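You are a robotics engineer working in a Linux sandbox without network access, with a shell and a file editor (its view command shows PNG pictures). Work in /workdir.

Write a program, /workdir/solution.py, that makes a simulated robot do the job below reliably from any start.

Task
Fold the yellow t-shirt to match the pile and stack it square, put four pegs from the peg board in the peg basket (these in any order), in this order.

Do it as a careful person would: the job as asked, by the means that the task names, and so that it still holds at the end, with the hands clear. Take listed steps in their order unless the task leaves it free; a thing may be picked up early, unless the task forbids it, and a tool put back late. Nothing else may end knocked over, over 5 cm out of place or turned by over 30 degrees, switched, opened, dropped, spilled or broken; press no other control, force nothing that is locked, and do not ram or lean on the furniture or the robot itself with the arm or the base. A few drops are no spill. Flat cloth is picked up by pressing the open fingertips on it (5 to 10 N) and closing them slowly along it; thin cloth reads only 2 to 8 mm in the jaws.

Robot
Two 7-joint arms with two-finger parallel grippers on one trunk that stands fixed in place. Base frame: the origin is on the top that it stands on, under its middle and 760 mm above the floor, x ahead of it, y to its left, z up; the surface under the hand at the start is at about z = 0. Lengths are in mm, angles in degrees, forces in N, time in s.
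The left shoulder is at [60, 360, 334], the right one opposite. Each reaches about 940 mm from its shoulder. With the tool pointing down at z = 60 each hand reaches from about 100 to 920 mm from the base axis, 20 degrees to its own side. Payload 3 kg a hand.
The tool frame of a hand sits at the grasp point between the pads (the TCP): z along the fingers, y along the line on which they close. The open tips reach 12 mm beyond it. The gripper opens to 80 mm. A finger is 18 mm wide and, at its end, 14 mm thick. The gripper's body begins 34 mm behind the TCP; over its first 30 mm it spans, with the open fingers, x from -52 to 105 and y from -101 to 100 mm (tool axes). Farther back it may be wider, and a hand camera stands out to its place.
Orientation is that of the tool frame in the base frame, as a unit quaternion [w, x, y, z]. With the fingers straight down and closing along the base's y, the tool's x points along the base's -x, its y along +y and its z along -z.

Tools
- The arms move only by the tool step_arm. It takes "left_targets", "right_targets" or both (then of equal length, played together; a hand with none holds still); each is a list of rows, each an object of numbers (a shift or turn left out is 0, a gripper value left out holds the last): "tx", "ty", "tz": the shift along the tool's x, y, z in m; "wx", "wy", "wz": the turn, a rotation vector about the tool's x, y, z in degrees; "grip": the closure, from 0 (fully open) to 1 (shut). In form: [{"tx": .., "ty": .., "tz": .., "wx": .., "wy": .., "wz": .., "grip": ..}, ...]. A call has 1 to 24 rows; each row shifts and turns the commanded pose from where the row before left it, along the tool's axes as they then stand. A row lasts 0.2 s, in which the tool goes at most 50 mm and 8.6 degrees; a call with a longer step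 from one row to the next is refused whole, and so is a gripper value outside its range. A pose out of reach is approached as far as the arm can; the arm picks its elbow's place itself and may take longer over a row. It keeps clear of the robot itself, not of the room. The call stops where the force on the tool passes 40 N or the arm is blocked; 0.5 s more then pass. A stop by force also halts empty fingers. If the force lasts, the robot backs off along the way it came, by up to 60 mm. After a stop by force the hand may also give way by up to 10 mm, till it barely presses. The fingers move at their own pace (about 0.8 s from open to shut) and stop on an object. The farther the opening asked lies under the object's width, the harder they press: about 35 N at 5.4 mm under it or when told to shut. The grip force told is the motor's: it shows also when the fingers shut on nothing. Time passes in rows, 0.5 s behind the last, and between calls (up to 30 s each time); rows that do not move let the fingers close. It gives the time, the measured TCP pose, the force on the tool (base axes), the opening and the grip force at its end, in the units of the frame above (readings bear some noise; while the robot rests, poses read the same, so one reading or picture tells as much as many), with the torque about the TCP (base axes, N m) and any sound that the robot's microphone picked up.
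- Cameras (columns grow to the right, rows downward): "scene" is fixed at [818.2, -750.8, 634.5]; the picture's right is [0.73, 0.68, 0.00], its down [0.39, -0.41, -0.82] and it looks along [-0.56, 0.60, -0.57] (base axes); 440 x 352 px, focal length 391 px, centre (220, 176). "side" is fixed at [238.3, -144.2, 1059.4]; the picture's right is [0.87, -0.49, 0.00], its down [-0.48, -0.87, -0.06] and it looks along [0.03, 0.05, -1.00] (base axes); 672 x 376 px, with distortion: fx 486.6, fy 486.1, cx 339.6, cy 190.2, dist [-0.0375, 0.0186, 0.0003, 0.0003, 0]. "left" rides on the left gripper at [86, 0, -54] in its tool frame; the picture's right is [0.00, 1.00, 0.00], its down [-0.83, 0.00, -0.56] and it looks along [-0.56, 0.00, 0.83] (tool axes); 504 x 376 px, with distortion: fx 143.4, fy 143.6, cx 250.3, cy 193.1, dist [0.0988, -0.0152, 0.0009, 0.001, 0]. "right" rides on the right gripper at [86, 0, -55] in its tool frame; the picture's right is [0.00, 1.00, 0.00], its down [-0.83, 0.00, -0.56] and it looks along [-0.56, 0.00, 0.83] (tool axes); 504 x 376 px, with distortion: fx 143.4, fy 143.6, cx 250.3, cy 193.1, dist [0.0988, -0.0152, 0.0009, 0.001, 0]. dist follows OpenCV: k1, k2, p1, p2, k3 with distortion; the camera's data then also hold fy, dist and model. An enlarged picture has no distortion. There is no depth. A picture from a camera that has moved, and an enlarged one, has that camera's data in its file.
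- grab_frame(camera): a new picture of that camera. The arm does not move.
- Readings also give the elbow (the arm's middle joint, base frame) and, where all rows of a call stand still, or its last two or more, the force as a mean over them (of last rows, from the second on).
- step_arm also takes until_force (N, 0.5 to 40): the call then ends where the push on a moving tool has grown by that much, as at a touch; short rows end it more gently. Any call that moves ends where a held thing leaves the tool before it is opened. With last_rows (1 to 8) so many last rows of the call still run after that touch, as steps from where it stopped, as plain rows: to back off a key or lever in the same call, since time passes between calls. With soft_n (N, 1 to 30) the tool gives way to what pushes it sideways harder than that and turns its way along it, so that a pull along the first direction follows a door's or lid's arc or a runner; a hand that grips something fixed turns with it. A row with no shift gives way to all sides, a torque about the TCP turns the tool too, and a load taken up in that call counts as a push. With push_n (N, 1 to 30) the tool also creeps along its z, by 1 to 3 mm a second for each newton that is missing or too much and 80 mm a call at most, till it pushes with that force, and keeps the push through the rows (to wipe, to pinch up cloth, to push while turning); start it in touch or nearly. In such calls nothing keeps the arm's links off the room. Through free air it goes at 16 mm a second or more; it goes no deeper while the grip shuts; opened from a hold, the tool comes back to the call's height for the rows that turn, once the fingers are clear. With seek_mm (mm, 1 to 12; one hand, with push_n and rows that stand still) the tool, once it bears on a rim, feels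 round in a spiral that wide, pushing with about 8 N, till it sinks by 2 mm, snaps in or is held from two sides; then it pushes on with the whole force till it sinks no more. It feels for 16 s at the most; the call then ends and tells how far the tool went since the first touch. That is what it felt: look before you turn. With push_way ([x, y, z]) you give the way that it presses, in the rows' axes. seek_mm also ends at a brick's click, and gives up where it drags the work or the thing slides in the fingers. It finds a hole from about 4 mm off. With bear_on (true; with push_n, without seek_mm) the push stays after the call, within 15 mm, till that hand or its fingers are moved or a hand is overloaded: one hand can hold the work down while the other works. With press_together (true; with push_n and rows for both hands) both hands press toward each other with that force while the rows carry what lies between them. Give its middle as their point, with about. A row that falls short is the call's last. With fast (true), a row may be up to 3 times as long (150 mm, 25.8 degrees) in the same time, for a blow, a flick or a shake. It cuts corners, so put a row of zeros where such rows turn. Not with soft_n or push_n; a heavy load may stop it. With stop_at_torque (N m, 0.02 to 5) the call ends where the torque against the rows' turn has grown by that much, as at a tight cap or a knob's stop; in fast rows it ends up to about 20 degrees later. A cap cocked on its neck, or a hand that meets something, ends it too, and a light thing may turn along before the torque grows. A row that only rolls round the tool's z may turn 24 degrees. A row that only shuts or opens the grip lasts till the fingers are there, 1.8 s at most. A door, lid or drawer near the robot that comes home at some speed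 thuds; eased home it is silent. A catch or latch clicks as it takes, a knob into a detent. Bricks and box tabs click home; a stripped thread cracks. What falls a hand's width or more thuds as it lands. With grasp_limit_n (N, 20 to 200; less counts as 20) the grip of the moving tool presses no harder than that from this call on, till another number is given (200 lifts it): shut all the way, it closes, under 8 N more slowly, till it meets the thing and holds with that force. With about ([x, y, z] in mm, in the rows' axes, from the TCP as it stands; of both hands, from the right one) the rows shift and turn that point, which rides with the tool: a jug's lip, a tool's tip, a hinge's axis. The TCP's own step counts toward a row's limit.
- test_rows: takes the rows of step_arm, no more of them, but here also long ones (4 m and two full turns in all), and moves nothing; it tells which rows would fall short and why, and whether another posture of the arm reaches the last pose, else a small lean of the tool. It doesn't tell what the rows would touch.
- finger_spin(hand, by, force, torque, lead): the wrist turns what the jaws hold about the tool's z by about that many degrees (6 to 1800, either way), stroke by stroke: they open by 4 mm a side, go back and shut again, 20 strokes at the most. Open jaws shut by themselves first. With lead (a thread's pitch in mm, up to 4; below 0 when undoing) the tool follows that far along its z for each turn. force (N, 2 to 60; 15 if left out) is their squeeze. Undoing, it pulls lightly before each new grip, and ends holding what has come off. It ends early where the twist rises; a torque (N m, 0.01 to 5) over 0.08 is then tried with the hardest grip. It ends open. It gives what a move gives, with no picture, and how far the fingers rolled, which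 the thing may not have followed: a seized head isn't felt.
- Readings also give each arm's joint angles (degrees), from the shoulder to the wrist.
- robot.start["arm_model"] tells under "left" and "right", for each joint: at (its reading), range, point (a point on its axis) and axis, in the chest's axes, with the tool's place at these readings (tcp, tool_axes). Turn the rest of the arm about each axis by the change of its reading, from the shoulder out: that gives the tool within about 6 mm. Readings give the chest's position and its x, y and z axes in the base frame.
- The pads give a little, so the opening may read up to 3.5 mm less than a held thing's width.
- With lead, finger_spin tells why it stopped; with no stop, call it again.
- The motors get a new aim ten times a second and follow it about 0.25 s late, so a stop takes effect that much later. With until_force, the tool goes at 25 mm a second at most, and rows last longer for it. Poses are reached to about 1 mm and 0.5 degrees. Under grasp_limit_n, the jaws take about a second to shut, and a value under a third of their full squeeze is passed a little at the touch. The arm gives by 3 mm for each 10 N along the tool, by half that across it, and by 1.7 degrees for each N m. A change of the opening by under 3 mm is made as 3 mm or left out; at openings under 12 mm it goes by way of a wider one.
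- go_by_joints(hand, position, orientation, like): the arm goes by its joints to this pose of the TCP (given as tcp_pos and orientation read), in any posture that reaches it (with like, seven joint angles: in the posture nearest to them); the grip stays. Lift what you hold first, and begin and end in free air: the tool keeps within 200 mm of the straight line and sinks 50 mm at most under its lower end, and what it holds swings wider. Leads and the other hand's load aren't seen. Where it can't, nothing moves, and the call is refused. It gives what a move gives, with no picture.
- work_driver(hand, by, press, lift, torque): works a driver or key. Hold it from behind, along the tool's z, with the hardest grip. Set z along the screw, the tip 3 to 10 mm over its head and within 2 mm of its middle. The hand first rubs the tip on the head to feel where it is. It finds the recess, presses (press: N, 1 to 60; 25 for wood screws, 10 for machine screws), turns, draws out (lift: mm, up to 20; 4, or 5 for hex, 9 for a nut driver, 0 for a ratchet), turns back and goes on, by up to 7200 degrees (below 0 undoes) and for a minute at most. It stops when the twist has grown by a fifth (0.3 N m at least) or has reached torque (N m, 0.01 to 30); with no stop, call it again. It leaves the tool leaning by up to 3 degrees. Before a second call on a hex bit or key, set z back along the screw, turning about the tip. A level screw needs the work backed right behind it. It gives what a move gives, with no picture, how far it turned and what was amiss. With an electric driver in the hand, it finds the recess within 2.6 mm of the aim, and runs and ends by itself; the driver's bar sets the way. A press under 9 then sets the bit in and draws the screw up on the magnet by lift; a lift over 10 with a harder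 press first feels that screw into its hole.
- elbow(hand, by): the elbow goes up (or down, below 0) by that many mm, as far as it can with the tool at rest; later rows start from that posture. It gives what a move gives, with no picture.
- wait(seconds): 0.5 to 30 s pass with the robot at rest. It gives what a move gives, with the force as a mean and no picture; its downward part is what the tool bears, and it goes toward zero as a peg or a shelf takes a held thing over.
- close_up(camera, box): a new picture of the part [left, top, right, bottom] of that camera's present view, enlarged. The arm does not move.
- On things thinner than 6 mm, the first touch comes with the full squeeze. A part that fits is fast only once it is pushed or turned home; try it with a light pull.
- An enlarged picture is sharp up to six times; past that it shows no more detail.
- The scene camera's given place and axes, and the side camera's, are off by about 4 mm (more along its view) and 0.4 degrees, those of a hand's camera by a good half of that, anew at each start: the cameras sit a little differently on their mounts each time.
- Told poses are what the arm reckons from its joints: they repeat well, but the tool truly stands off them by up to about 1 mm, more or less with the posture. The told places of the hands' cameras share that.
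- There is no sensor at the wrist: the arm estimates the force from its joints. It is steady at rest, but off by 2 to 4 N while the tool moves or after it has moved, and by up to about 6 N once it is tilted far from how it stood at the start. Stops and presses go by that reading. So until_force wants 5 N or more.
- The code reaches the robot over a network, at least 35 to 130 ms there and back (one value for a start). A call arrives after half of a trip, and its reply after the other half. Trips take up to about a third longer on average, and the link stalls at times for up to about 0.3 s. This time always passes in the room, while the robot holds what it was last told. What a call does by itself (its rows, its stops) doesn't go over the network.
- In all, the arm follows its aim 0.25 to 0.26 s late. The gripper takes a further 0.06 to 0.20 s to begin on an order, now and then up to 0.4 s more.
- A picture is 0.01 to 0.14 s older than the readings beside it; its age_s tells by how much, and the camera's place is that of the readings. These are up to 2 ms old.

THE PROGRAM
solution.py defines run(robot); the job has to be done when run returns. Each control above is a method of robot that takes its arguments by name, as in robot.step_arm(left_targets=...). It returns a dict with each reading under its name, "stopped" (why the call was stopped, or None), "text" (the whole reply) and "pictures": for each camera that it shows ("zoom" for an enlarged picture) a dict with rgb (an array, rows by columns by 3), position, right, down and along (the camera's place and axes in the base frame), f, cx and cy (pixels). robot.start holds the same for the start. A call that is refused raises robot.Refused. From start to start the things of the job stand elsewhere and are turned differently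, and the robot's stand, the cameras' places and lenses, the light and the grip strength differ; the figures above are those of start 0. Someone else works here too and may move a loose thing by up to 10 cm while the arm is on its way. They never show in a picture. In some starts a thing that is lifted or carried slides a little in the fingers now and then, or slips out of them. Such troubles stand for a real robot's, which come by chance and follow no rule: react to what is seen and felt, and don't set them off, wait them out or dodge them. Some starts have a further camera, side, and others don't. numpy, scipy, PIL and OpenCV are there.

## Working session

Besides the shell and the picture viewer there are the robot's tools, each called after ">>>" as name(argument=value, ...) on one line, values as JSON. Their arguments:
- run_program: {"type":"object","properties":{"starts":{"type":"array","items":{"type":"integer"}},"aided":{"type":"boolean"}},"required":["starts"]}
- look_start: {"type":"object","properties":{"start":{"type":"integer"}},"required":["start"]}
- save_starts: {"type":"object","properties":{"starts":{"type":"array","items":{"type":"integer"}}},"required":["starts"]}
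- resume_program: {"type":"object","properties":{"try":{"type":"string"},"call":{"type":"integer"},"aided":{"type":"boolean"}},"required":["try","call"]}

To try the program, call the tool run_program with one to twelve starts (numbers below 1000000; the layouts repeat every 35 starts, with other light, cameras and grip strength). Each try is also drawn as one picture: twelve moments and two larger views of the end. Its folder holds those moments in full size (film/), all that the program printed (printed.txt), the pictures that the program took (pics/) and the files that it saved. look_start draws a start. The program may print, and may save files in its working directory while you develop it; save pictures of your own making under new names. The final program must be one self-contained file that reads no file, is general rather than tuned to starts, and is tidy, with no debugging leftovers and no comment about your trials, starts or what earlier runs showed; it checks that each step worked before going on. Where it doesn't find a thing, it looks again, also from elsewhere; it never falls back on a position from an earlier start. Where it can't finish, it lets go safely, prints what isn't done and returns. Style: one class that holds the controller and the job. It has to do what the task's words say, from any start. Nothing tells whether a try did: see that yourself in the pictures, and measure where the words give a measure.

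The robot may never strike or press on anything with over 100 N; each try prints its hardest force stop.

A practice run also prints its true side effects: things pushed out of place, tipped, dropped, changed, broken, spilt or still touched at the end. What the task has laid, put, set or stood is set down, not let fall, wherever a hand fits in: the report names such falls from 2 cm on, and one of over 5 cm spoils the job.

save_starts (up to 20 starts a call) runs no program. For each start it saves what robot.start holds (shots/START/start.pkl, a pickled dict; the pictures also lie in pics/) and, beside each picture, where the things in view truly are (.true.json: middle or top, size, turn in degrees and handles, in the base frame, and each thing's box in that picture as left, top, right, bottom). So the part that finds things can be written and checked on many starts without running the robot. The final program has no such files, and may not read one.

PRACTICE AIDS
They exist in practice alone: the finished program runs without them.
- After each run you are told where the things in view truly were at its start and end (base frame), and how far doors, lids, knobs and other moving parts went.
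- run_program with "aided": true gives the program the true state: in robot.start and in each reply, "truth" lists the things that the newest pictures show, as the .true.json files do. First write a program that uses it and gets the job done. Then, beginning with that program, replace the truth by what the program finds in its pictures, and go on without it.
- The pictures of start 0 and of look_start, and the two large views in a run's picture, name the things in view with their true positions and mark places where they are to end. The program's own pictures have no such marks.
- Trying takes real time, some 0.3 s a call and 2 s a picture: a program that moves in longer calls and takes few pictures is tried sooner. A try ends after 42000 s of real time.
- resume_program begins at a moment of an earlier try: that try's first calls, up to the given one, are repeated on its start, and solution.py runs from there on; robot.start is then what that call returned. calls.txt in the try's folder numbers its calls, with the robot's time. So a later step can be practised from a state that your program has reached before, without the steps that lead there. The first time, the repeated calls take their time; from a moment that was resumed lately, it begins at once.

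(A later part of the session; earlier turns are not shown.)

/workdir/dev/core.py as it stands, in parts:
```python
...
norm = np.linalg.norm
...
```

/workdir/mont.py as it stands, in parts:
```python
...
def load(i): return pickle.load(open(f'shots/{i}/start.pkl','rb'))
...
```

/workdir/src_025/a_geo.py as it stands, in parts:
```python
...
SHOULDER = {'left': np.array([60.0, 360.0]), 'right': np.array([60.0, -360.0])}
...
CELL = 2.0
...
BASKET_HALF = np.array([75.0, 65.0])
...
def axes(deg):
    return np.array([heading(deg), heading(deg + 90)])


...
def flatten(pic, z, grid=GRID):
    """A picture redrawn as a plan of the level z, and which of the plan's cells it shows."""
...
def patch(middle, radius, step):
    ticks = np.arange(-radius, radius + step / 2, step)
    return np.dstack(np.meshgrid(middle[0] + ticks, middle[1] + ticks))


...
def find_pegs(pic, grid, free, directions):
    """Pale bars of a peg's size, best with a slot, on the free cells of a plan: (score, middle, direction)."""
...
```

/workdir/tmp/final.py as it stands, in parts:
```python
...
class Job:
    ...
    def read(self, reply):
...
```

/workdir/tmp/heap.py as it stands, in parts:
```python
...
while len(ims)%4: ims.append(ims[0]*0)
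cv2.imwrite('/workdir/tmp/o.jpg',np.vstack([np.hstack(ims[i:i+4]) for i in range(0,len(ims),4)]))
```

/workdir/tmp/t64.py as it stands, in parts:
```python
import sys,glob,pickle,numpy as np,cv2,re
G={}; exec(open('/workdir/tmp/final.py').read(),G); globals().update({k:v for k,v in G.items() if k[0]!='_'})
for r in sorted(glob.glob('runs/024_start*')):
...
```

>>> run_program(starts=[100,101,102,103,104,105,106,107,108,109,110,111])

```text
start 100: the program ran to its end; ended at 477 s after 253 calls; force stops 0; side effects: none; picture: runs/025_start100/film.png
truly, at the start (base frame, mm): yellow t-shirt middle [368.0, -72.0, 30.0], its own corners (two of the hem, then the upper outer ends) [[439.0, -65.0, 2.0], [384.0, -71.0, 1.0], [332.0, 29.0, 1.0], [428.0, -148.0, 1.0]], the middle of its top edge [281.0, -46.0, 4.0], 20% lying open; peg middle [316.0, -354.0, 18.0], turned 106.0 degrees; peg basket top [537.0, -424.0, 5.0], turned 93.0 degrees; peg middle [361.0, -342.0, 18.0], turned 101.0 degrees; peg middle [406.0, -331.0, 18.0], turned 108.0 degrees; peg middle [272.0, -365.0, 18.0], turned 99.0 degrees; peg basket middle [537.0, -424.0, 25.0], turned 93.0 degrees; peg board middle [339.0, -348.0, 5.0], turned 104.0 degrees; folded blue t-shirt middle [428.0, 273.0, 41.0], turned 120.0 degrees
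truly, at the end (base frame, mm): yellow t-shirt middle [438.0, 273.0, 67.0], its own corners (two of the hem, then the upper outer ends) [[430.0, 204.0, 57.0], [380.0, 273.0, 53.0], [363.0, 277.0, 53.0], [428.0, 219.0, 53.0]], the middle of its top edge [321.0, 222.0, 40.0], 31% lying open; peg middle [560.0, -425.0, 13.0], turned 92.0 degrees; peg basket top [540.0, -425.0, 5.0], turned 93.0 degrees; peg middle [520.0, -427.0, 13.0], turned 91.0 degrees; peg middle [541.0, -403.0, 29.0], turned 1.0 degrees; peg middle [542.0, -442.0, 29.0], turned 2.0 degrees; folded blue t-shirt middle [428.0, 273.0, 41.0], turned 120.0 degrees; peg board middle [339.0, -348.0, 5.0], turned 104.0 degrees; folded white t-shirt middle [425.0, 280.0, 20.0], turned 119.0 degrees; peg basket middle [540.0, -425.0, 25.0], turned 93.0 degrees; linen board middle [427.0, 275.0, 5.0], turned 119.0 degrees; wooden tea box lid middle [250.0, 614.0, 71.0], turned to -0.0 degrees (shut 0.0, open 105.0); wooden tea box middle [250.0, 615.0, 34.0], turned 0.0 degrees
truly, parts that move: wooden tea box lid turns from 0 (shut) to 105 (open) degrees: -0 at the start, -0 to -0 on the way, -0 at the end

start 101: the program ran to its end; ended at 443 s after 246 calls; force stops 0; side effects: none; picture: runs/025_start101/film.png
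truly, at the start (base frame, mm): yellow t-shirt middle [328.0, -26.0, 30.0], its own corners (two of the hem, then the upper outer ends) [[312.0, -63.0, 1.0], [309.0, -11.0, 1.0], [308.0, 87.0, 1.0], [387.0, -66.0, 1.0]], the middle of its top edge [314.0, -7.0, 46.0], 20% lying open; peg middle [367.0, -361.0, 18.0], turned 81.0 degrees; peg basket top [496.0, -344.0, 5.0], turned 95.0 degrees; peg middle [323.0, -296.0, 18.0], turned 81.0 degrees; peg middle [277.0, -292.0, 18.0], turned 86.0 degrees; peg middle [231.0, -287.0, 18.0], turned 79.0 degrees; peg basket middle [496.0, -344.0, 25.0], turned 95.0 degrees; peg board middle [300.0, -294.0, 5.0], turned 84.0 degrees
truly, at the end (base frame, mm): yellow t-shirt middle [375.0, 363.0, 66.0], its own corners (two of the hem, then the upper outer ends) [[316.0, 311.0, 58.0], [340.0, 396.0, 58.0], [311.0, 432.0, 62.0], [321.0, 354.0, 58.0]], the middle of its top edge [241.0, 377.0, 44.0], 31% lying open; peg middle [519.0, -346.0, 13.0], turned 94.0 degrees; peg basket top [498.0, -343.0, 5.0], turned 95.0 degrees; peg middle [478.0, -346.0, 13.0], turned 96.0 degrees; peg middle [497.0, -325.0, 29.0], turned 5.0 degrees; peg middle [502.0, -365.0, 29.0], turned 6.0 degrees; folded blue t-shirt middle [363.0, 368.0, 41.0], turned 84.0 degrees; folded white t-shirt middle [362.0, 378.0, 20.0], turned 83.0 degrees; linen board middle [363.0, 370.0, 5.0], turned 83.0 degrees; peg basket middle [498.0, -343.0, 25.0], turned 95.0 degrees; peg board middle [300.0, -294.0, 5.0], turned 84.0 degrees; wooden tea box lid middle [200.0, 664.0, 71.0], turned to -0.0 degrees (shut 0.0, open 105.0)
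truly, parts that move: wooden tea box lid turns from 0 (shut) to 105 (open) degrees: -0 at the start, -0 to -0 on the way, -0 at the end

start 102: the program ran to its end; ended at 756 s after 390 calls; force stops 0; side effects: none; picture: runs/025_start102/film.png
truly, at the start (base frame, mm): yellow t-shirt middle [368.0, 28.0, 30.0], its own corners (two of the hem, then the upper outer ends) [[439.0, 35.0, 2.0], [384.0, 29.0, 1.0], [332.0, 129.0, 1.0], [428.0, -48.0, 1.0]], the middle of its top edge [281.0, 54.0, 4.0], 20% lying open; peg middle [365.0, -242.0, 18.0], turned 89.0 degrees; peg basket top [542.0, -270.0, 5.0], turned 100.0 degrees; peg middle [273.0, -245.0, 18.0], turned 87.0 degrees; peg middle [424.0, -209.0, 18.0], turned 113.0 degrees; peg middle [319.0, -244.0, 18.0], turned 94.0 degrees; peg basket middle [542.0, -270.0, 25.0], turned 100.0 degrees; peg board middle [342.0, -243.0, 5.0], turned 92.0 degrees
truly, at the end (base frame, mm): yellow t-shirt middle [396.0, 388.0, 67.0], its own corners (two of the hem, then the upper outer ends) [[310.0, 361.0, 57.0], [327.0, 431.0, 57.0], [342.0, 436.0, 67.0], [329.0, 357.0, 68.0]], the middle of its top edge [275.0, 423.0, 52.0], 28% lying open; peg middle [558.0, -270.0, 13.0], turned 100.0 degrees; peg basket top [542.0, -270.0, 5.0], turned 100.0 degrees; peg middle [545.0, -286.0, 29.0], turned 10.0 degrees; peg middle [518.0, -277.0, 13.0], turned 100.0 degrees; peg middle [535.0, -248.0, 29.0], turned 10.0 degrees; folded blue t-shirt middle [382.0, 387.0, 41.0], turned 79.0 degrees; folded white t-shirt middle [382.0, 397.0, 20.0], turned 77.0 degrees; linen board middle [383.0, 389.0, 5.0], turned 78.0 degrees; peg board middle [342.0, -243.0, 5.0], turned 92.0 degrees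; peg basket middle [542.0, -270.0, 25.0], turned 100.0 degrees; wooden tea box lid middle [250.0, 714.0, 71.0], turned to -0.0 degrees (shut 0.0, open 105.0)
truly, parts that move: wooden tea box lid turns from 0 (shut) to 105 (open) degrees: -0 at the start, -0 to -0 on the way, -0 at the end

start 103: the program ran to its end; ended at 850 s after 433 calls; force stops 0; side effects: none; picture: runs/025_start103/film.png
truly, at the start (base frame, mm): yellow t-shirt middle [376.0, -44.0, 30.0], its own corners (two of the hem, then the upper outer ends) [[392.0, -7.0, 1.0], [395.0, -59.0, 1.0], [396.0, -157.0, 1.0], [317.0, -4.0, 1.0]], the middle of its top edge [390.0, -63.0, 46.0], 20% lying open; peg middle [308.0, -391.0, 18.0], turned 101.0 degrees; peg basket top [530.0, -421.0, 5.0], turned 84.0 degrees; peg middle [254.0, -437.0, 18.0], turned 79.0 degrees; peg middle [399.0, -377.0, 18.0], turned 103.0 degrees; peg middle [353.0, -384.0, 18.0], turned 96.0 degrees; peg basket middle [530.0, -421.0, 25.0], turned 84.0 degrees; peg board middle [331.0, -388.0, 5.0], turned 99.0 degrees; folded blue t-shirt middle [431.0, 307.0, 41.0], turned 78.0 degrees; folded white t-shirt middle [431.0, 316.0, 20.0], turned 77.0 degrees; linen board middle [431.0, 309.0, 5.0], turned 77.0 degrees
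truly, at the end (base frame, mm): yellow t-shirt middle [424.0, 309.0, 67.0], its own corners (two of the hem, then the upper outer ends) [[347.0, 280.0, 53.0], [392.0, 395.0, 56.0], [361.0, 334.0, 55.0], [365.0, 274.0, 73.0]], the middle of its top edge [312.0, 331.0, 32.0], 29% lying open; peg middle [551.0, -426.0, 13.0], turned 86.0 degrees; peg basket top [531.0, -422.0, 5.0], turned 84.0 degrees; peg middle [510.0, -427.0, 13.0], turned 86.0 degrees; peg middle [533.0, -401.0, 29.0], turned -6.0 degrees; peg middle [530.0, -443.0, 29.0], turned -6.0 degrees; folded blue t-shirt middle [431.0, 307.0, 41.0], turned 78.0 degrees; folded white t-shirt middle [431.0, 316.0, 20.0], turned 77.0 degrees; peg board middle [331.0, -388.0, 5.0], turned 99.0 degrees; linen board middle [431.0, 309.0, 5.0], turned 77.0 degrees; peg basket middle [531.0, -422.0, 25.0], turned 84.0 degrees; wooden tea box lid middle [250.0, 614.0, 71.0], turned to -0.0 degrees (shut 0.0, open 105.0); wooden tea box middle [250.0, 615.0, 34.0], turned 0.0 degrees
truly, parts that move: wooden tea box lid turns from 0 (shut) to 105 (open) degrees: -0 at the start, -0 to -0 on the way, -0 at the end

start 104: the program ran to its end; ended at 381 s after 212 calls; force stops 0; side effects: none; picture: runs/025_start104/film.png
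truly, at the start (base frame, mm): yellow t-shirt middle [368.0, -22.0, 30.0], its own corners (two of the hem, then the upper outer ends) [[439.0, -15.0, 2.0], [384.0, -21.0, 1.0], [332.0, 79.0, 1.0], [428.0, -98.0, 1.0]], the middle of its top edge [281.0, 4.0, 4.0], 20% lying open; peg middle [315.0, -349.0, 18.0], turned 78.0 degrees; peg basket top [535.0, -333.0, 5.0], turned 84.0 degrees; peg middle [359.0, -360.0, 18.0], turned 73.0 degrees; peg middle [404.0, -371.0, 18.0], turned 80.0 degrees; peg middle [287.0, -425.0, 8.0], turned 163.0 degrees; peg board middle [337.0, -354.0, 5.0], turned 76.0 degrees; peg basket middle [535.0, -333.0, 25.0], turned 84.0 degrees
truly, at the end (base frame, mm): yellow t-shirt middle [380.0, 390.0, 66.0], its own corners (two of the hem, then the upper outer ends) [[291.0, 355.0, 59.0], [302.0, 443.0, 56.0], [298.0, 432.0, 61.0], [367.0, 336.0, 65.0]], the middle of its top edge [264.0, 379.0, 53.0], 28% lying open; peg middle [555.0, -338.0, 13.0], turned 84.0 degrees; peg basket top [537.0, -333.0, 5.0], turned 84.0 degrees; peg middle [516.0, -332.0, 13.0], turned 84.0 degrees; peg middle [538.0, -313.0, 29.0], turned -6.0 degrees; peg middle [534.0, -351.0, 29.0], turned -6.0 degrees; folded blue t-shirt middle [367.0, 389.0, 41.0], turned 91.0 degrees; folded white t-shirt middle [364.0, 394.0, 20.0], turned 90.0 degrees; linen board middle [366.0, 392.0, 5.0], turned 91.0 degrees; peg board middle [337.0, -354.0, 5.0], turned 76.0 degrees; peg basket middle [537.0, -333.0, 25.0], turned 84.0 degrees; wooden tea box lid middle [250.0, 664.0, 71.0], turned to -0.0 degrees (shut 0.0, open 105.0); wooden tea box middle [250.0, 665.0, 34.0], turned 0.0 degrees
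truly, parts that move: wooden tea box lid turns from 0 (shut) to 105 (open) degrees: -0 at the start, -0 to -0 on the way, -0 at the end

start 105: the program ran to its end; ended at 482 s after 250 calls; force stops 0; side effects: none; picture: runs/025_start105/film.png
truly, at the start (base frame, mm): yellow t-shirt middle [336.0, 53.0, 30.0], its own corners (two of the hem, then the upper outer ends) [[265.0, 45.0, 2.0], [320.0, 51.0, 1.0], [372.0, -49.0, 1.0], [276.0, 128.0, 1.0]], the middle of its top edge [423.0, 26.0, 4.0], 20% lying open; peg middle [274.0, -243.0, 18.0], turned 88.0 degrees; peg basket top [488.0, -311.0, 5.0], turned 89.0 degrees; peg middle [320.0, -246.0, 18.0], turned 83.0 degrees; peg middle [366.0, -249.0, 18.0], turned 90.0 degrees; peg middle [228.0, -240.0, 18.0], turned 81.0 degrees; peg basket middle [488.0, -311.0, 25.0], turned 89.0 degrees; peg board middle [297.0, -245.0, 5.0], turned 86.0 degrees
truly, at the end (base frame, mm): yellow t-shirt middle [369.0, 380.0, 66.0], its own corners (two of the hem, then the upper outer ends) [[303.0, 359.0, 68.0], [304.0, 430.0, 55.0], [313.0, 417.0, 61.0], [326.0, 342.0, 61.0]], the middle of its top edge [243.0, 403.0, 53.0], 29% lying open; peg middle [506.0, -314.0, 13.0], turned 90.0 degrees; peg basket top [490.0, -311.0, 5.0], turned 89.0 degrees; peg middle [467.0, -309.0, 13.0], turned 91.0 degrees; peg middle [489.0, -293.0, 29.0], turned 0.0 degrees; peg middle [486.0, -333.0, 29.0], turned 0.0 degrees; folded blue t-shirt middle [347.0, 385.0, 41.0], turned 81.0 degrees; folded white t-shirt middle [347.0, 396.0, 20.0], turned 80.0 degrees; linen board middle [347.0, 387.0, 5.0], turned 81.0 degrees; peg basket middle [490.0, -311.0, 25.0], turned 89.0 degrees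; peg board middle [297.0, -245.0, 5.0], turned 86.0 degrees
truly, parts that move: wooden tea box lid turns from 0 (shut) to 105 (open) degrees: -0 at the start, -0 to -0 on the way, -0 at the end

start 106: the program ran to its end; ended at 357 s after 201 calls; force stops 0; side effects: none; picture: runs/025_start106/film.png
truly, at the start (base frame, mm): yellow t-shirt middle [368.0, -72.0, 30.0], its own corners (two of the hem, then the upper outer ends) [[439.0, -65.0, 2.0], [384.0, -71.0, 1.0], [332.0, 29.0, 1.0], [428.0, -148.0, 1.0]], the middle of its top edge [281.0, -46.0, 4.0], 20% lying open; peg middle [328.0, -394.0, 18.0], turned 97.0 degrees; peg basket top [540.0, -424.0, 5.0], turned 80.0 degrees; peg middle [374.0, -390.0, 18.0], turned 92.0 degrees; peg middle [419.0, -386.0, 18.0], turned 99.0 degrees; peg middle [282.0, -398.0, 18.0], turned 90.0 degrees; peg basket middle [540.0, -424.0, 25.0], turned 80.0 degrees; peg board middle [351.0, -392.0, 5.0], turned 95.0 degrees
truly, at the end (base frame, mm): yellow t-shirt middle [402.0, 296.0, 68.0], its own corners (two of the hem, then the upper outer ends) [[334.0, 199.0, 57.0], [337.0, 323.0, 56.0], [322.0, 359.0, 67.0], [388.0, 236.0, 77.0]], the middle of its top edge [288.0, 259.0, 51.0], 28% lying open; peg middle [560.0, -431.0, 13.0], turned 80.0 degrees; peg basket top [543.0, -424.0, 5.0], turned 80.0 degrees; peg middle [522.0, -423.0, 13.0], turned 80.0 degrees; peg middle [538.0, -403.0, 29.0], turned -10.0 degrees; peg middle [539.0, -443.0, 29.0], turned -12.0 degrees; folded blue t-shirt middle [394.0, 300.0, 41.0], turned 105.0 degrees; folded white t-shirt middle [390.0, 300.0, 20.0], turned 104.0 degrees; peg board middle [351.0, -392.0, 5.0], turned 95.0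 degrees; linen board middle [393.0, 303.0, 5.0], turned 104.0 degrees; peg basket middle [543.0, -424.0, 25.0], turned 80.0 degrees; wooden tea box lid middle [250.0, 614.0, 71.0], turned to -0.0 degrees (shut 0.0, open 105.0); wooden tea box middle [250.0, 615.0, 34.0], turned 0.0 degrees
truly, parts that move: wooden tea box lid turns from 0 (shut) to 105 (open) degrees: -0 at the start, -0 to -0 on the way, -0 at the end

start 107: the program ran to its end; ended at 542 s after 276 calls; force stops 2, the hardest at 48 N; side effects: none; picture: runs/025_start107/film.png
truly, at the start (base frame, mm): yellow t-shirt middle [386.0, -47.0, 30.0], its own corners (two of the hem, then the upper outer ends) [[315.0, -55.0, 2.0], [370.0, -49.0, 1.0], [422.0, -149.0, 1.0], [326.0, 28.0, 1.0]], the middle of its top edge [473.0, -74.0, 4.0], 20% lying open; peg middle [248.0, -344.0, 16.0], turned -82.0 degrees; peg basket top [553.0, -372.0, 5.0], turned 89.0 degrees; peg middle [314.0, -383.0, 18.0], turned 56.0 degrees; peg middle [322.0, -506.0, 8.0], turned 147.0 degrees; peg middle [351.0, -410.0, 18.0], turned 51.0 degrees; peg board middle [332.0, -396.0, 5.0], turned 54.0 degrees; peg basket middle [553.0, -372.0, 25.0], turned 89.0 degrees; folded blue t-shirt middle [391.0, 307.0, 41.0], turned 89.0 degrees; folded white t-shirt middle [389.0, 314.0, 20.0], turned 87.0 degrees; linen board middle [391.0, 310.0, 5.0], turned 88.0 degrees
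truly, at the end (base frame, mm): yellow t-shirt middle [405.0, 303.0, 68.0], its own corners (two of the hem, then the upper outer ends) [[339.0, 275.0, 53.0], [355.0, 351.0, 54.0], [334.0, 287.0, 63.0], [363.0, 252.0, 70.0]], the middle of its top edge [274.0, 305.0, 42.0], 30% lying open; peg middle [569.0, -376.0, 13.0], turned 90.0 degrees; peg basket top [552.0, -372.0, 5.0], turned 89.0 degrees; peg middle [528.0, -370.0, 13.0], turned 90.0 degrees; peg middle [553.0, -349.0, 29.0], turned -179.0 degrees; peg middle [350.0, -589.0, 8.0], turned 148.0 degrees; folded blue t-shirt middle [399.0, 302.0, 41.0], turned 90.0 degrees; folded white t-shirt middle [397.0, 307.0, 20.0], turned 89.0 degrees; peg board middle [332.0, -396.0, 5.0], turned 54.0 degrees; linen board middle [398.0, 305.0, 5.0], turned 90.0 degrees; peg basket middle [552.0, -372.0, 25.0], turned 89.0 degrees; wooden tea box lid middle [250.0, 614.0, 71.0], turned to -0.0 degrees (shut 0.0, open 105.0); wooden tea box middle [250.0, 615.0, 34.0], turned 0.0 degrees
truly, parts that move: wooden tea box lid turns from 0 (shut) to 105 (open) degrees: -0 at the start, -0 to -0 on the way, -0 at the end
Not done: only 3 of the four pegs were set down in the basket.

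start 108: the program ran to its end; ended at 412 s after 217 calls; force stops 0; side effects: none; picture: runs/025_start108/film.png
truly, at the start (base frame, mm): yellow t-shirt middle [368.0, -72.0, 30.0], its own corners (two of the hem, then the upper outer ends) [[439.0, -65.0, 2.0], [384.0, -71.0, 1.0], [332.0, 29.0, 1.0], [428.0, -148.0, 1.0]], the middle of its top edge [281.0, -46.0, 4.0], 20% lying open; peg middle [359.0, -342.0, 18.0], turned 99.0 degrees; peg basket top [537.0, -384.0, 5.0], turned 81.0 degrees; peg middle [314.0, -352.0, 18.0], turned 104.0 degrees; peg middle [404.0, -333.0, 18.0], turned 106.0 degrees; peg middle [272.0, -408.0, 18.0], turned -99.0 degrees; peg basket middle [537.0, -384.0, 25.0], turned 81.0 degrees; peg board middle [337.0, -347.0, 5.0], turned 102.0 degrees
truly, at the end (base frame, mm): yellow t-shirt middle [411.0, 329.0, 68.0], its own corners (two of the hem, then the upper outer ends) [[332.0, 293.0, 58.0], [372.0, 382.0, 56.0], [344.0, 389.0, 61.0], [356.0, 284.0, 69.0]], the middle of its top edge [293.0, 341.0, 39.0], 28% lying open; peg middle [554.0, -389.0, 13.0], turned 79.0 degrees; peg basket top [538.0, -384.0, 5.0], turned 81.0 degrees; peg middle [515.0, -384.0, 13.0], turned 80.0 degrees; peg middle [541.0, -365.0, 29.0], turned 168.0 degrees; peg middle [533.0, -403.0, 29.0], turned -10.0 degrees; folded blue t-shirt middle [413.0, 332.0, 41.0], turned 79.0 degrees; folded white t-shirt middle [413.0, 343.0, 20.0], turned 78.0 degrees; linen board middle [413.0, 335.0, 5.0], turned 78.0 degrees; peg board middle [337.0, -347.0, 5.0], turned 102.0 degrees; peg basket middle [538.0, -384.0, 25.0], turned 81.0 degrees; wooden tea box lid middle [250.0, 614.0, 71.0], turned to -0.0 degrees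 (shut 0.0, open 105.0); wooden tea box middle [250.0, 615.0, 34.0], turned 0.0 degrees
truly, parts that move: wooden tea box lid turns from 0 (shut) to 105 (open) degrees: -0 at the start, -0 to -0 on the way, -0 at the end

start 109: the program ran to its end; ended at 515 s after 268 calls; force stops 0; side effects: none; picture: runs/025_start109/film.png
truly, at the start (base frame, mm): yellow t-shirt middle [326.0, 6.0, 30.0], its own corners (two of the hem, then the upper outer ends) [[342.0, 43.0, 1.0], [345.0, -9.0, 1.0], [346.0, -107.0, 1.0], [267.0, 46.0, 1.0]], the middle of its top edge [340.0, -13.0, 46.0], 20% lying open; peg middle [271.0, -302.0, 18.0], turned 84.0 degrees; peg basket top [490.0, -370.0, 5.0], turned 84.0 degrees; peg middle [317.0, -309.0, 18.0], turned 79.0 degrees; peg middle [204.0, -263.0, 17.0], turned 175.0 degrees; peg middle [362.0, -316.0, 18.0], turned 86.0 degrees; peg basket middle [490.0, -370.0, 25.0], turned 84.0 degrees; peg board middle [294.0, -306.0, 5.0], turned 82.0 degrees; folded blue t-shirt middle [370.0, 366.0, 41.0], turned 104.0 degrees
truly, at the end (base frame, mm): yellow t-shirt middle [379.0, 366.0, 65.0], its own corners (two of the hem, then the upper outer ends) [[343.0, 308.0, 54.0], [315.0, 376.0, 54.0], [310.0, 374.0, 53.0], [336.0, 321.0, 53.0]], the middle of its top edge [250.0, 329.0, 38.0], 32% lying open; peg middle [510.0, -374.0, 13.0], turned 84.0 degrees; peg basket top [492.0, -370.0, 5.0], turned 84.0 degrees; peg middle [471.0, -363.0, 13.0], turned 84.0 degrees; peg middle [493.0, -345.0, 29.0], turned -4.0 degrees; peg middle [490.0, -385.0, 29.0], turned -6.0 degrees; folded blue t-shirt middle [370.0, 366.0, 41.0], turned 104.0 degrees; folded white t-shirt middle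 [366.0, 364.0, 20.0], turned 103.0 degrees; linen board middle [369.0, 368.0, 5.0], turned 103.0 degrees; peg basket middle [492.0, -370.0, 25.0], turned 84.0 degrees; peg board middle [294.0, -306.0, 5.0], turned 82.0 degrees; wooden tea box lid middle [200.0, 664.0, 71.0], turned to -0.0 degrees (shut 0.0, open 105.0)
truly, parts that move: wooden tea box lid turns from 0 (shut) to 105 (open) degrees: -0 at the start, -0 to -0 on the way, -0 at the end

start 110: the program ran to its end; ended at 1504 s after 701 calls; force stops 3, the hardest at 68 N; side effects: none; picture: runs/025_start110/film.png
truly, at the start (base frame, mm): yellow t-shirt middle [376.0, -44.0, 30.0], its own corners (two of the hem, then the upper outer ends) [[392.0, -7.0, 1.0], [395.0, -59.0, 1.0], [396.0, -157.0, 1.0], [317.0, -4.0, 1.0]], the middle of its top edge [390.0, -63.0, 46.0], 20% lying open; peg middle [355.0, -380.0, 18.0], turned 90.0 degrees; peg basket top [534.0, -352.0, 5.0], turned 89.0 degrees; peg middle [242.0, -381.0, 18.0], turned -171.0 degrees; peg middle [403.0, -332.0, 18.0], turned -107.0 degrees; peg middle [309.0, -382.0, 18.0], turned 95.0 degrees; peg board middle [332.0, -381.0, 5.0], turned 93.0 degrees; peg basket middle [534.0, -352.0, 25.0], turned 89.0 degrees
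truly, at the end (base frame, mm): yellow t-shirt middle [432.0, 282.0, 67.0], its own corners (two of the hem, then the upper outer ends) [[394.0, 225.0, 57.0], [331.0, 306.0, 56.0], [360.0, 296.0, 69.0], [413.0, 218.0, 66.0]], the middle of its top edge [326.0, 217.0, 48.0], 29% lying open; peg middle [557.0, -347.0, 13.0], turned -90.0 degrees; peg basket top [538.0, -352.0, 5.0], turned 89.0 degrees; peg middle [518.0, -352.0, 13.0], turned 89.0 degrees; peg middle [538.0, -333.0, 29.0], turned 0.0 degrees; peg middle [539.0, -372.0, 29.0], turned 180.0 degrees; folded blue t-shirt middle [430.0, 280.0, 41.0], turned 117.0 degrees; peg board middle [332.0, -381.0, 5.0], turned 93.0 degrees; folded white t-shirt middle [427.0, 287.0, 20.0], turned 116.0 degrees; peg basket middle [538.0, -352.0, 25.0], turned 89.0 degrees; linen board middle [429.0, 281.0, 5.0], turned 116.0 degrees; wooden tea box lid middle [250.0, 614.0, 71.0], turned to -0.0 degrees (shut 0.0, open 105.0); wooden tea box middle [250.0, 615.0, 34.0], turned 0.0 degrees
truly, parts that move: wooden tea box lid turns from 0 (shut) to 105 (open) degrees: -0 at the start, -0 to -0 on the way, -0 at the end

start 111: the program ran to its end; ended at 430 s after 226 calls; force stops 0; side effects: none; picture: runs/025_start111/film.png
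truly, at the start (base frame, mm): yellow t-shirt middle [378.0, -75.0, 30.0], its own corners (two of the hem, then the upper outer ends) [[362.0, -113.0, 1.0], [359.0, -61.0, 1.0], [358.0, 37.0, 1.0], [437.0, -116.0, 1.0]], the middle of its top edge [364.0, -57.0, 46.0], 20% lying open; peg middle [380.0, -388.0, 18.0], turned 88.0 degrees; peg basket top [535.0, -385.0, 5.0], turned 92.0 degrees; peg middle [335.0, -389.0, 18.0], turned 93.0 degrees; peg middle [426.0, -387.0, 18.0], turned 95.0 degrees; peg middle [264.0, -371.0, 18.0], turned -44.0 degrees; peg basket middle [535.0, -385.0, 25.0], turned 92.0 degrees; peg board middle [357.0, -389.0, 5.0], turned 91.0 degrees
truly, at the end (base frame, mm): yellow t-shirt middle [437.0, 319.0, 70.0], its own corners (two of the hem, then the upper outer ends) [[380.0, 259.0, 58.0], [361.0, 331.0, 58.0], [379.0, 345.0, 78.0], [437.0, 267.0, 82.0]], the middle of its top edge [323.0, 280.0, 59.0], 27% lying open; peg middle [546.0, -389.0, 13.0], turned 89.0 degrees; peg basket top [531.0, -386.0, 5.0], turned 91.0 degrees; peg middle [505.0, -389.0, 13.0], turned 90.0 degrees; peg middle [524.0, -364.0, 29.0], turned 0.0 degrees; peg middle [529.0, -404.0, 29.0], turned 180.0 degrees; folded blue t-shirt middle [432.0, 319.0, 41.0], turned 108.0 degrees; folded white t-shirt middle [428.0, 321.0, 20.0], turned 107.0 degrees; peg board middle [358.0, -389.0, 5.0], turned 91.0 degrees; linen board middle [431.0, 322.0, 5.0], turned 108.0 degrees; peg basket middle [531.0, -386.0, 25.0], turned 91.0 degrees; wooden tea box lid middle [250.0, 614.0, 71.0], turned to -0.0 degrees (shut 0.0, open 105.0); wooden tea box middle [250.0, 615.0, 34.0], turned 0.0 degrees
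truly, parts that move: wooden tea box lid turns from 0 (shut) to 105 (open) degrees: -0 at the start, -0 to -0 on the way, -0 at the end
```

```bash
cd /workdir; ls runs/025_start107 runs/025_start107/film; ls runs/025_start107/pics | wc -l;  ls runs/025_start107/pics | tail -12; cat runs/025_start107/pics/$(ls runs/025_start107/pics | grep json | tail -1); tail -130 runs/025_start107/calls.txt | cut -c1-200
```

```text
runs/025_start107:
calls.txt
film
film.png
pics
printed.txt
solution.py

runs/025_start107/film:
00_0s.png
01_24s.png
02_50s.png
03_80s.png
04_108s.png
05_134s.png
06_190s.png
07_238s.png
08_296s.png
09_369s.png
10_462s.png
11_542s.png
118
300_zoom.json
300_zoom.png
310_zoom.json
310_zoom.png
312_zoom.json
312_zoom.png
314_zoom.json
314_zoom.png
316_zoom.json
316_zoom.png
318_zoom.json
318_zoom.png
{"position": [390.9, 48.5, 407.6], "right": [-1.0, 0.0028, -0.0033], "down": [0.002, 0.9709, 0.2396], "along": [0.0039, 0.2396, -0.9709], "f": 279.0, "cx": 175.0, "cy": 305.8, "age_s": 0.048}144 297.5 s step_arm
145 298.8 s step_arm
146 299.6 s step_arm
147 300.7 s step_arm
148 301.7 s step_arm
149 303.3 s step_arm
150 303.4 s close_up
151 308.0 s step_arm
152 308.1 s close_up
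153 312.9 s step_arm
154 314.9 s step_arm
155 317.4 s go_by_joints
156 317.6 s close_up
157 319.9 s step_arm
158 321.4 s step_arm
159 324.3 s step_arm
160 325.4 s step_arm
161 327.0 s step_arm
162 327.8 s step_arm
163 329.0 s step_arm
164 330.1 s step_arm
165 332.9 s step_arm
166 335.7 s step_arm
167 336.5 s step_arm
168 337.8 s step_arm
169 338.6 s step_arm
170 339.6 s step_arm
171 340.7 s step_arm
172 343.7 s step_arm
173 343.8 s close_up
174 348.6 s step_arm
175 348.8 s close_up
176 353.4 s step_arm
177 353.5 s close_up
178 356.8 s step_arm
179 358.2 s step_arm
180 361.4 s step_arm
181 362.7 s step_arm
182 363.7 s step_arm
183 366.7 s step_arm
184 366.8 s close_up
185 368.6 s step_arm
186 373.0 s step_arm
187 373.8 s step_arm
188 375.1 s step_arm
189 375.9 s step_arm
190 376.9 s step_arm
191 377.9 s step_arm
192 379.9 s step_arm
193 380.0 s close_up
194 383.9 s step_arm
195 384.1 s close_up
196 389.0 s step_arm
197 391.6 s step_arm
198 396.1 s step_arm
199 396.2 s close_up
200 399.4 s step_arm
201 400.4 s step_arm
202 403.2 s step_arm
203 406.3 s go_by_joints
204 410.6 s go_by_joints
205 411.6 s step_arm
206 411.7 s close_up
207 415.5 s step_arm
208 415.6 s close_up
209 420.1 s step_arm
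210 422.1 s step_arm
211 424.6 s step_arm
212 424.7 s close_up
213 427.8 s step_arm
214 428.8 s step_arm
215 433.6 s step_arm
216 438.5 s go_by_joints
217 438.6 s close_up
218 443.2 s step_arm
219 443.3 s close_up
220 446.8 s step_arm
221 446.9 s close_up
222 450.1 s step_arm
223 450.2 s close_up
224 455.2 s step_arm
225 455.3 s close_up
226 461.8 s step_arm
227 461.9 s close_up
228 465.4 s step_arm
229 467.0 s step_arm
230 469.6 s step_arm
231 470.5 s step_arm
232 471.7 s step_arm
233 472.5 s step_arm
234 474.0 s step_arm
235 475.0 s step_arm
236 477.6 s step_arm
237 479.6 s step_arm
238 480.5 s step_arm
239 481.7 s step_arm
240 482.5 s step_arm
241 483.6 s step_arm
242 484.6 s step_arm
243 486.8 s step_arm
244 486.9 s close_up
245 491.4 s step_arm
246 491.5 s close_up
247 495.6 s step_arm
248 495.7 s close_up
249 498.7 s step_arm
250 500.1 s step_arm
251 503.4 s step_arm
252 504.4 s step_arm
253 505.4 s step_arm
254 507.7 s step_arm
255 507.8 s close_up
256 508.8 s step_arm
257 512.2 s step_arm
258 513.0 s step_arm
259 514.2 s step_arm
260 515.0 s step_arm
261 516.1 s step_arm
262 517.3 s step_arm
263 519.7 s step_arm
264 519.8 s close_up
265 523.7 s step_arm
266 523.8 s close_up
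267 528.1 s step_arm
268 528.2 s close_up
269 531.5 s step_arm
270 531.6 s close_up
271 536.6 s step_arm
272 536.7 s close_up
273 541.8 s step_arm
```

View /workdir/runs/025_start107/film.png

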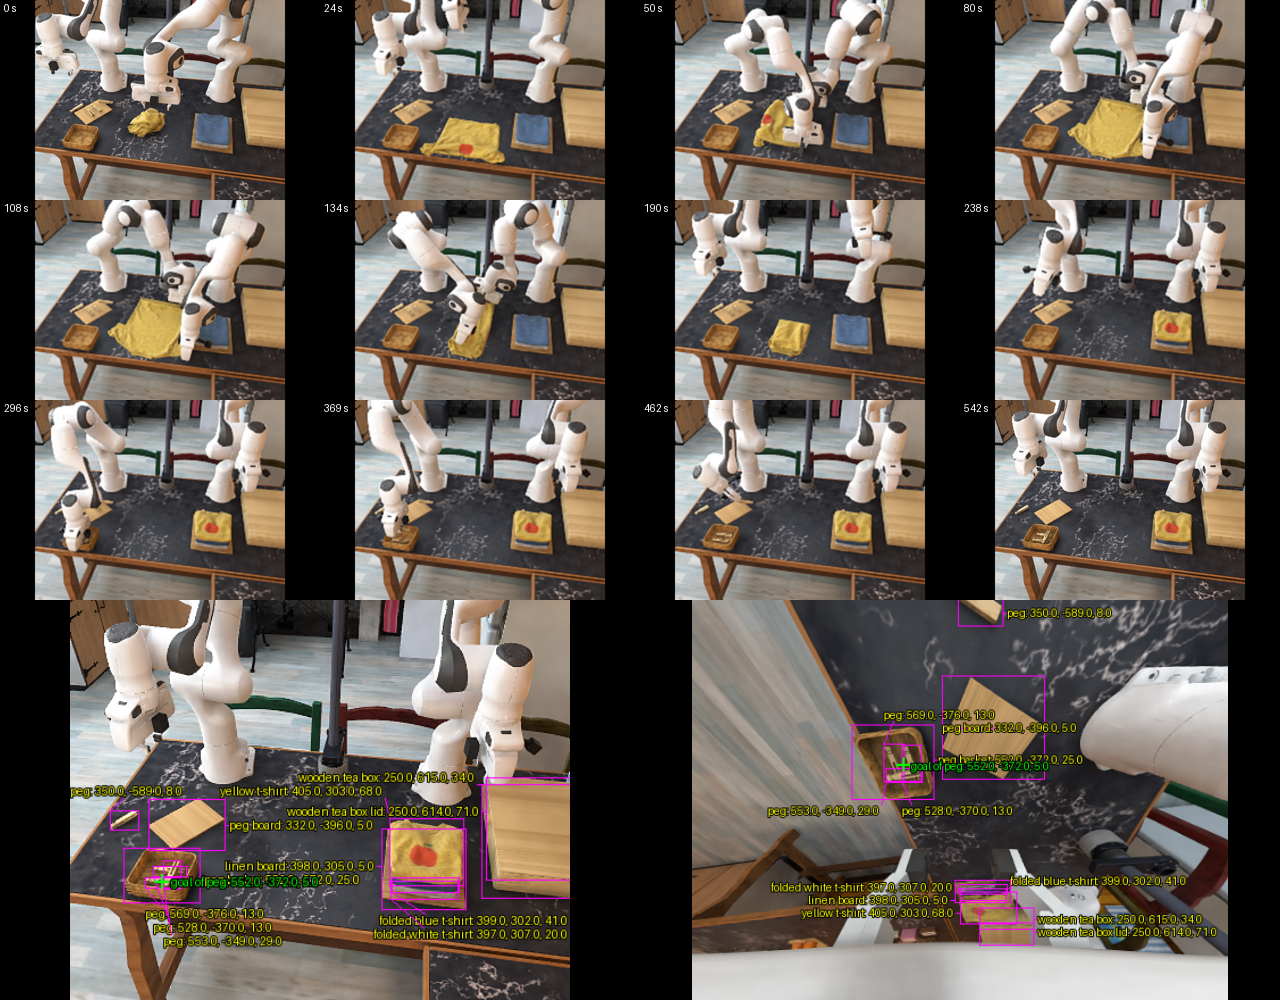

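```bash
cd /workdir; cat > tmp/lib25.py <<'E'
import glob,json,pickle,re,sys,numpy as np,cv2
G={}; exec(open('/workdir/tmp/final.py').read(),G); globals().update({k:v for k,v in G.items() if k[0]!='_'})
def pics(run,s):
    out=[]
    for f in sorted(glob.glob(f'/workdir/runs/{run}_start{s}/pics/*_zoom.json'),key=lambda f:int(f.split('/')[-1].split('_')[0])):
        d={k:(np.array(v) if isinstance(v,list) else v) for k,v in json.load(open(f)).items()}
        im=cv2.imread(f[:-4]+'png')
        if im is None: continue
        d['rgb']=np.ascontiguousarray(im[:,:,::-1]); d['n']=int(f.split('/')[-1].split('_')[0]); out.append(d)
    return out
def sheet(ims,cols,w,h,name='/workdir/tmp/o.jpg'):
    O=[]
    for t,im in ims:
        k=min(w/im.shape[1],h/im.shape[0]); im=cv2.resize(im,None,fx=k,fy=k,interpolation=cv2.INTER_AREA)[:h,:w]
        o=np.zeros((h,w,3),np.uint8); o[:im.shape[0],:im.shape[1]]=im[:,:,::-1]; cv2.putText(o,t,(3,13),0,.45,(0,255,0),1); O.append(o)
    while len(O)%cols: O.append(O[0]*0)
    cv2.imwrite(name,np.vstack([np.hstack(O[i:i+cols]) for i in range(0,len(O),cols)]),[1,90])
E
cat > tmp/t70.py <<'E'
exec(open('/workdir/tmp/lib25.py').read())
import os
for s in range(100,112):
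    P=pics('025',s); os.makedirs(f'/workdir/keep',exist_ok=True); pickle.dump(P,open(f'/workdir/keep/025_{s}.pkl','wb')); print(s,len(P),' '.join('%d:%d,%d,%d'%(p['n'],*p['position']) for p in P if p['position'][1]>200 and 480<p['position'][2]<600))
P=pics('025',107); Q=[p for p in P if p['position'][1]<60 and p['n']>120]
sheet([('%d %d,%d,%d'%(p['n'],*p['position']),p['rgb']) for p in Q],7,225,170)
E
python3 tmp/t70.py; df -h /workdir | tail -1; du -sh keep
```

```text
100 43 121:369,379,554 143:381,360,553
101 44 82:370,379,554 109:371,461,554 112:355,263,553
102 67 86:369,378,554 106:398,481,553 108:363,287,555 112:362,443,552 130:362,444,554 260:369,378,554 278:400,483,554 280:363,288,553
103 75 123:367,378,552 148:450,408,553 151:412,214,553 154:412,370,553 167:411,370,553 287:372,378,554 309:449,408,552 311:411,211,554
104 40 78:370,379,553 99:361,495,552 101:369,293,554
105 46 87:370,378,554 112:362,482,552 114:338,282,552
106 39 75:368,376,553 102:370,395,553
107 55 112:369,378,553 135:396,401,553 137:399,200,554
108 40 78:370,378,554 101:433,431,554 103:396,236,555
109 50 111:369,376,553 137:345,460,553 140:392,265,553
110 102 133:371,380,552 158:387,371,552 163:410,339,554 176:412,339,554 404:411,340,553 561:370,378,553 587:384,369,553
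111 41 102:370,380,551 123:399,412,552 125:462,222,553
/dev/vda        252G  6.2G   76G   8% /
349M	keep
```

View /workdir/tmp/o.jpg

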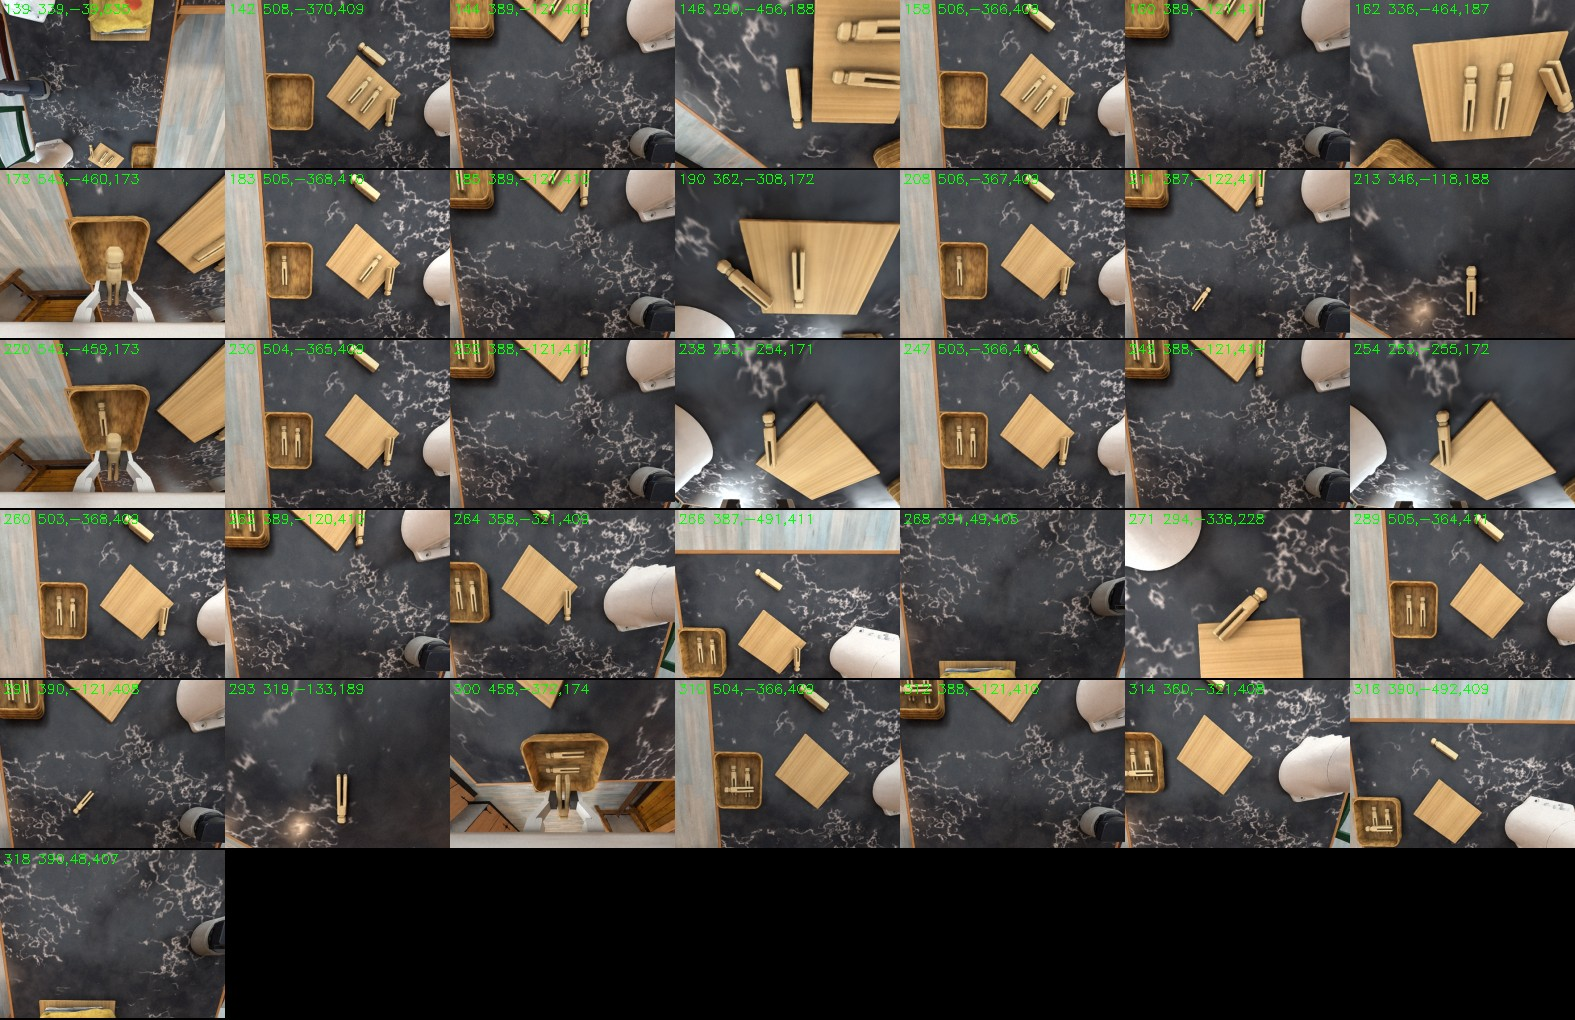

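```bash
cd /workdir; cat > tmp/t71.py <<'E'
exec(open('/workdir/tmp/lib25.py').read())
V=[]
for f in sorted(glob.glob('runs/0[12]*_start*/*_pegs.pkl')):
    if int(f[5:8])<17: continue
    d=pickle.load(open(f,'rb')); p=d['pic']
    if p['position'][1]<-470: V.append((f[5:-9],p,d['edge'],d['basket'],d['truth']))
for p in pickle.load(open('keep/025_107.pkl','rb')):
    if p['position'][1]<-470 and p['position'][2]>300: V.append(('107',p,624,(np.array([552.,-372]),89),None))
print(len(V)); ims=[]; seen_={}
for n,p,edge,b,T in V:
    k=n.split('/')[0]; seen_[k]=seen_.get(k,0)+1
    if seen_[k]>1: continue
    grid=patch((330,-500),250,CELL)
    free=(abs((grid-b[0])@axes(b[1]).T)>BASKET_HALF+13).any(2)&(grid[...,0]>90)&(grid[...,0]<edge-20)&(norm(grid-SHOULDER['right'],axis=2)>110)
    F=find_pegs(p,grid,free,np.arange(0,180,5)); print(n,[(round(float(s),2),*m.astype(int).tolist()) for s,m,w in F])
    im=np.ascontiguousarray(flatten(p,0,grid)[0].astype(np.uint8))
    for s,m,w in F: cv2.circle(im,tuple(((m-grid[0,0])/2).astype(int).tolist()),12,(255,0,0),1)
    ims.append((n,im))
sheet(ims[:24],6,251,251)
E
python3 tmp/t71.py
```

```text
8
017_start1/23 []
021_start31/64 []
021_start33/50 []
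023_start2/32 [(0.86, 246, -350)]
023_start5/34 []
023_start6/29 []
107 [(0.73, 244, -350), (0.52, 348, -590)]
```

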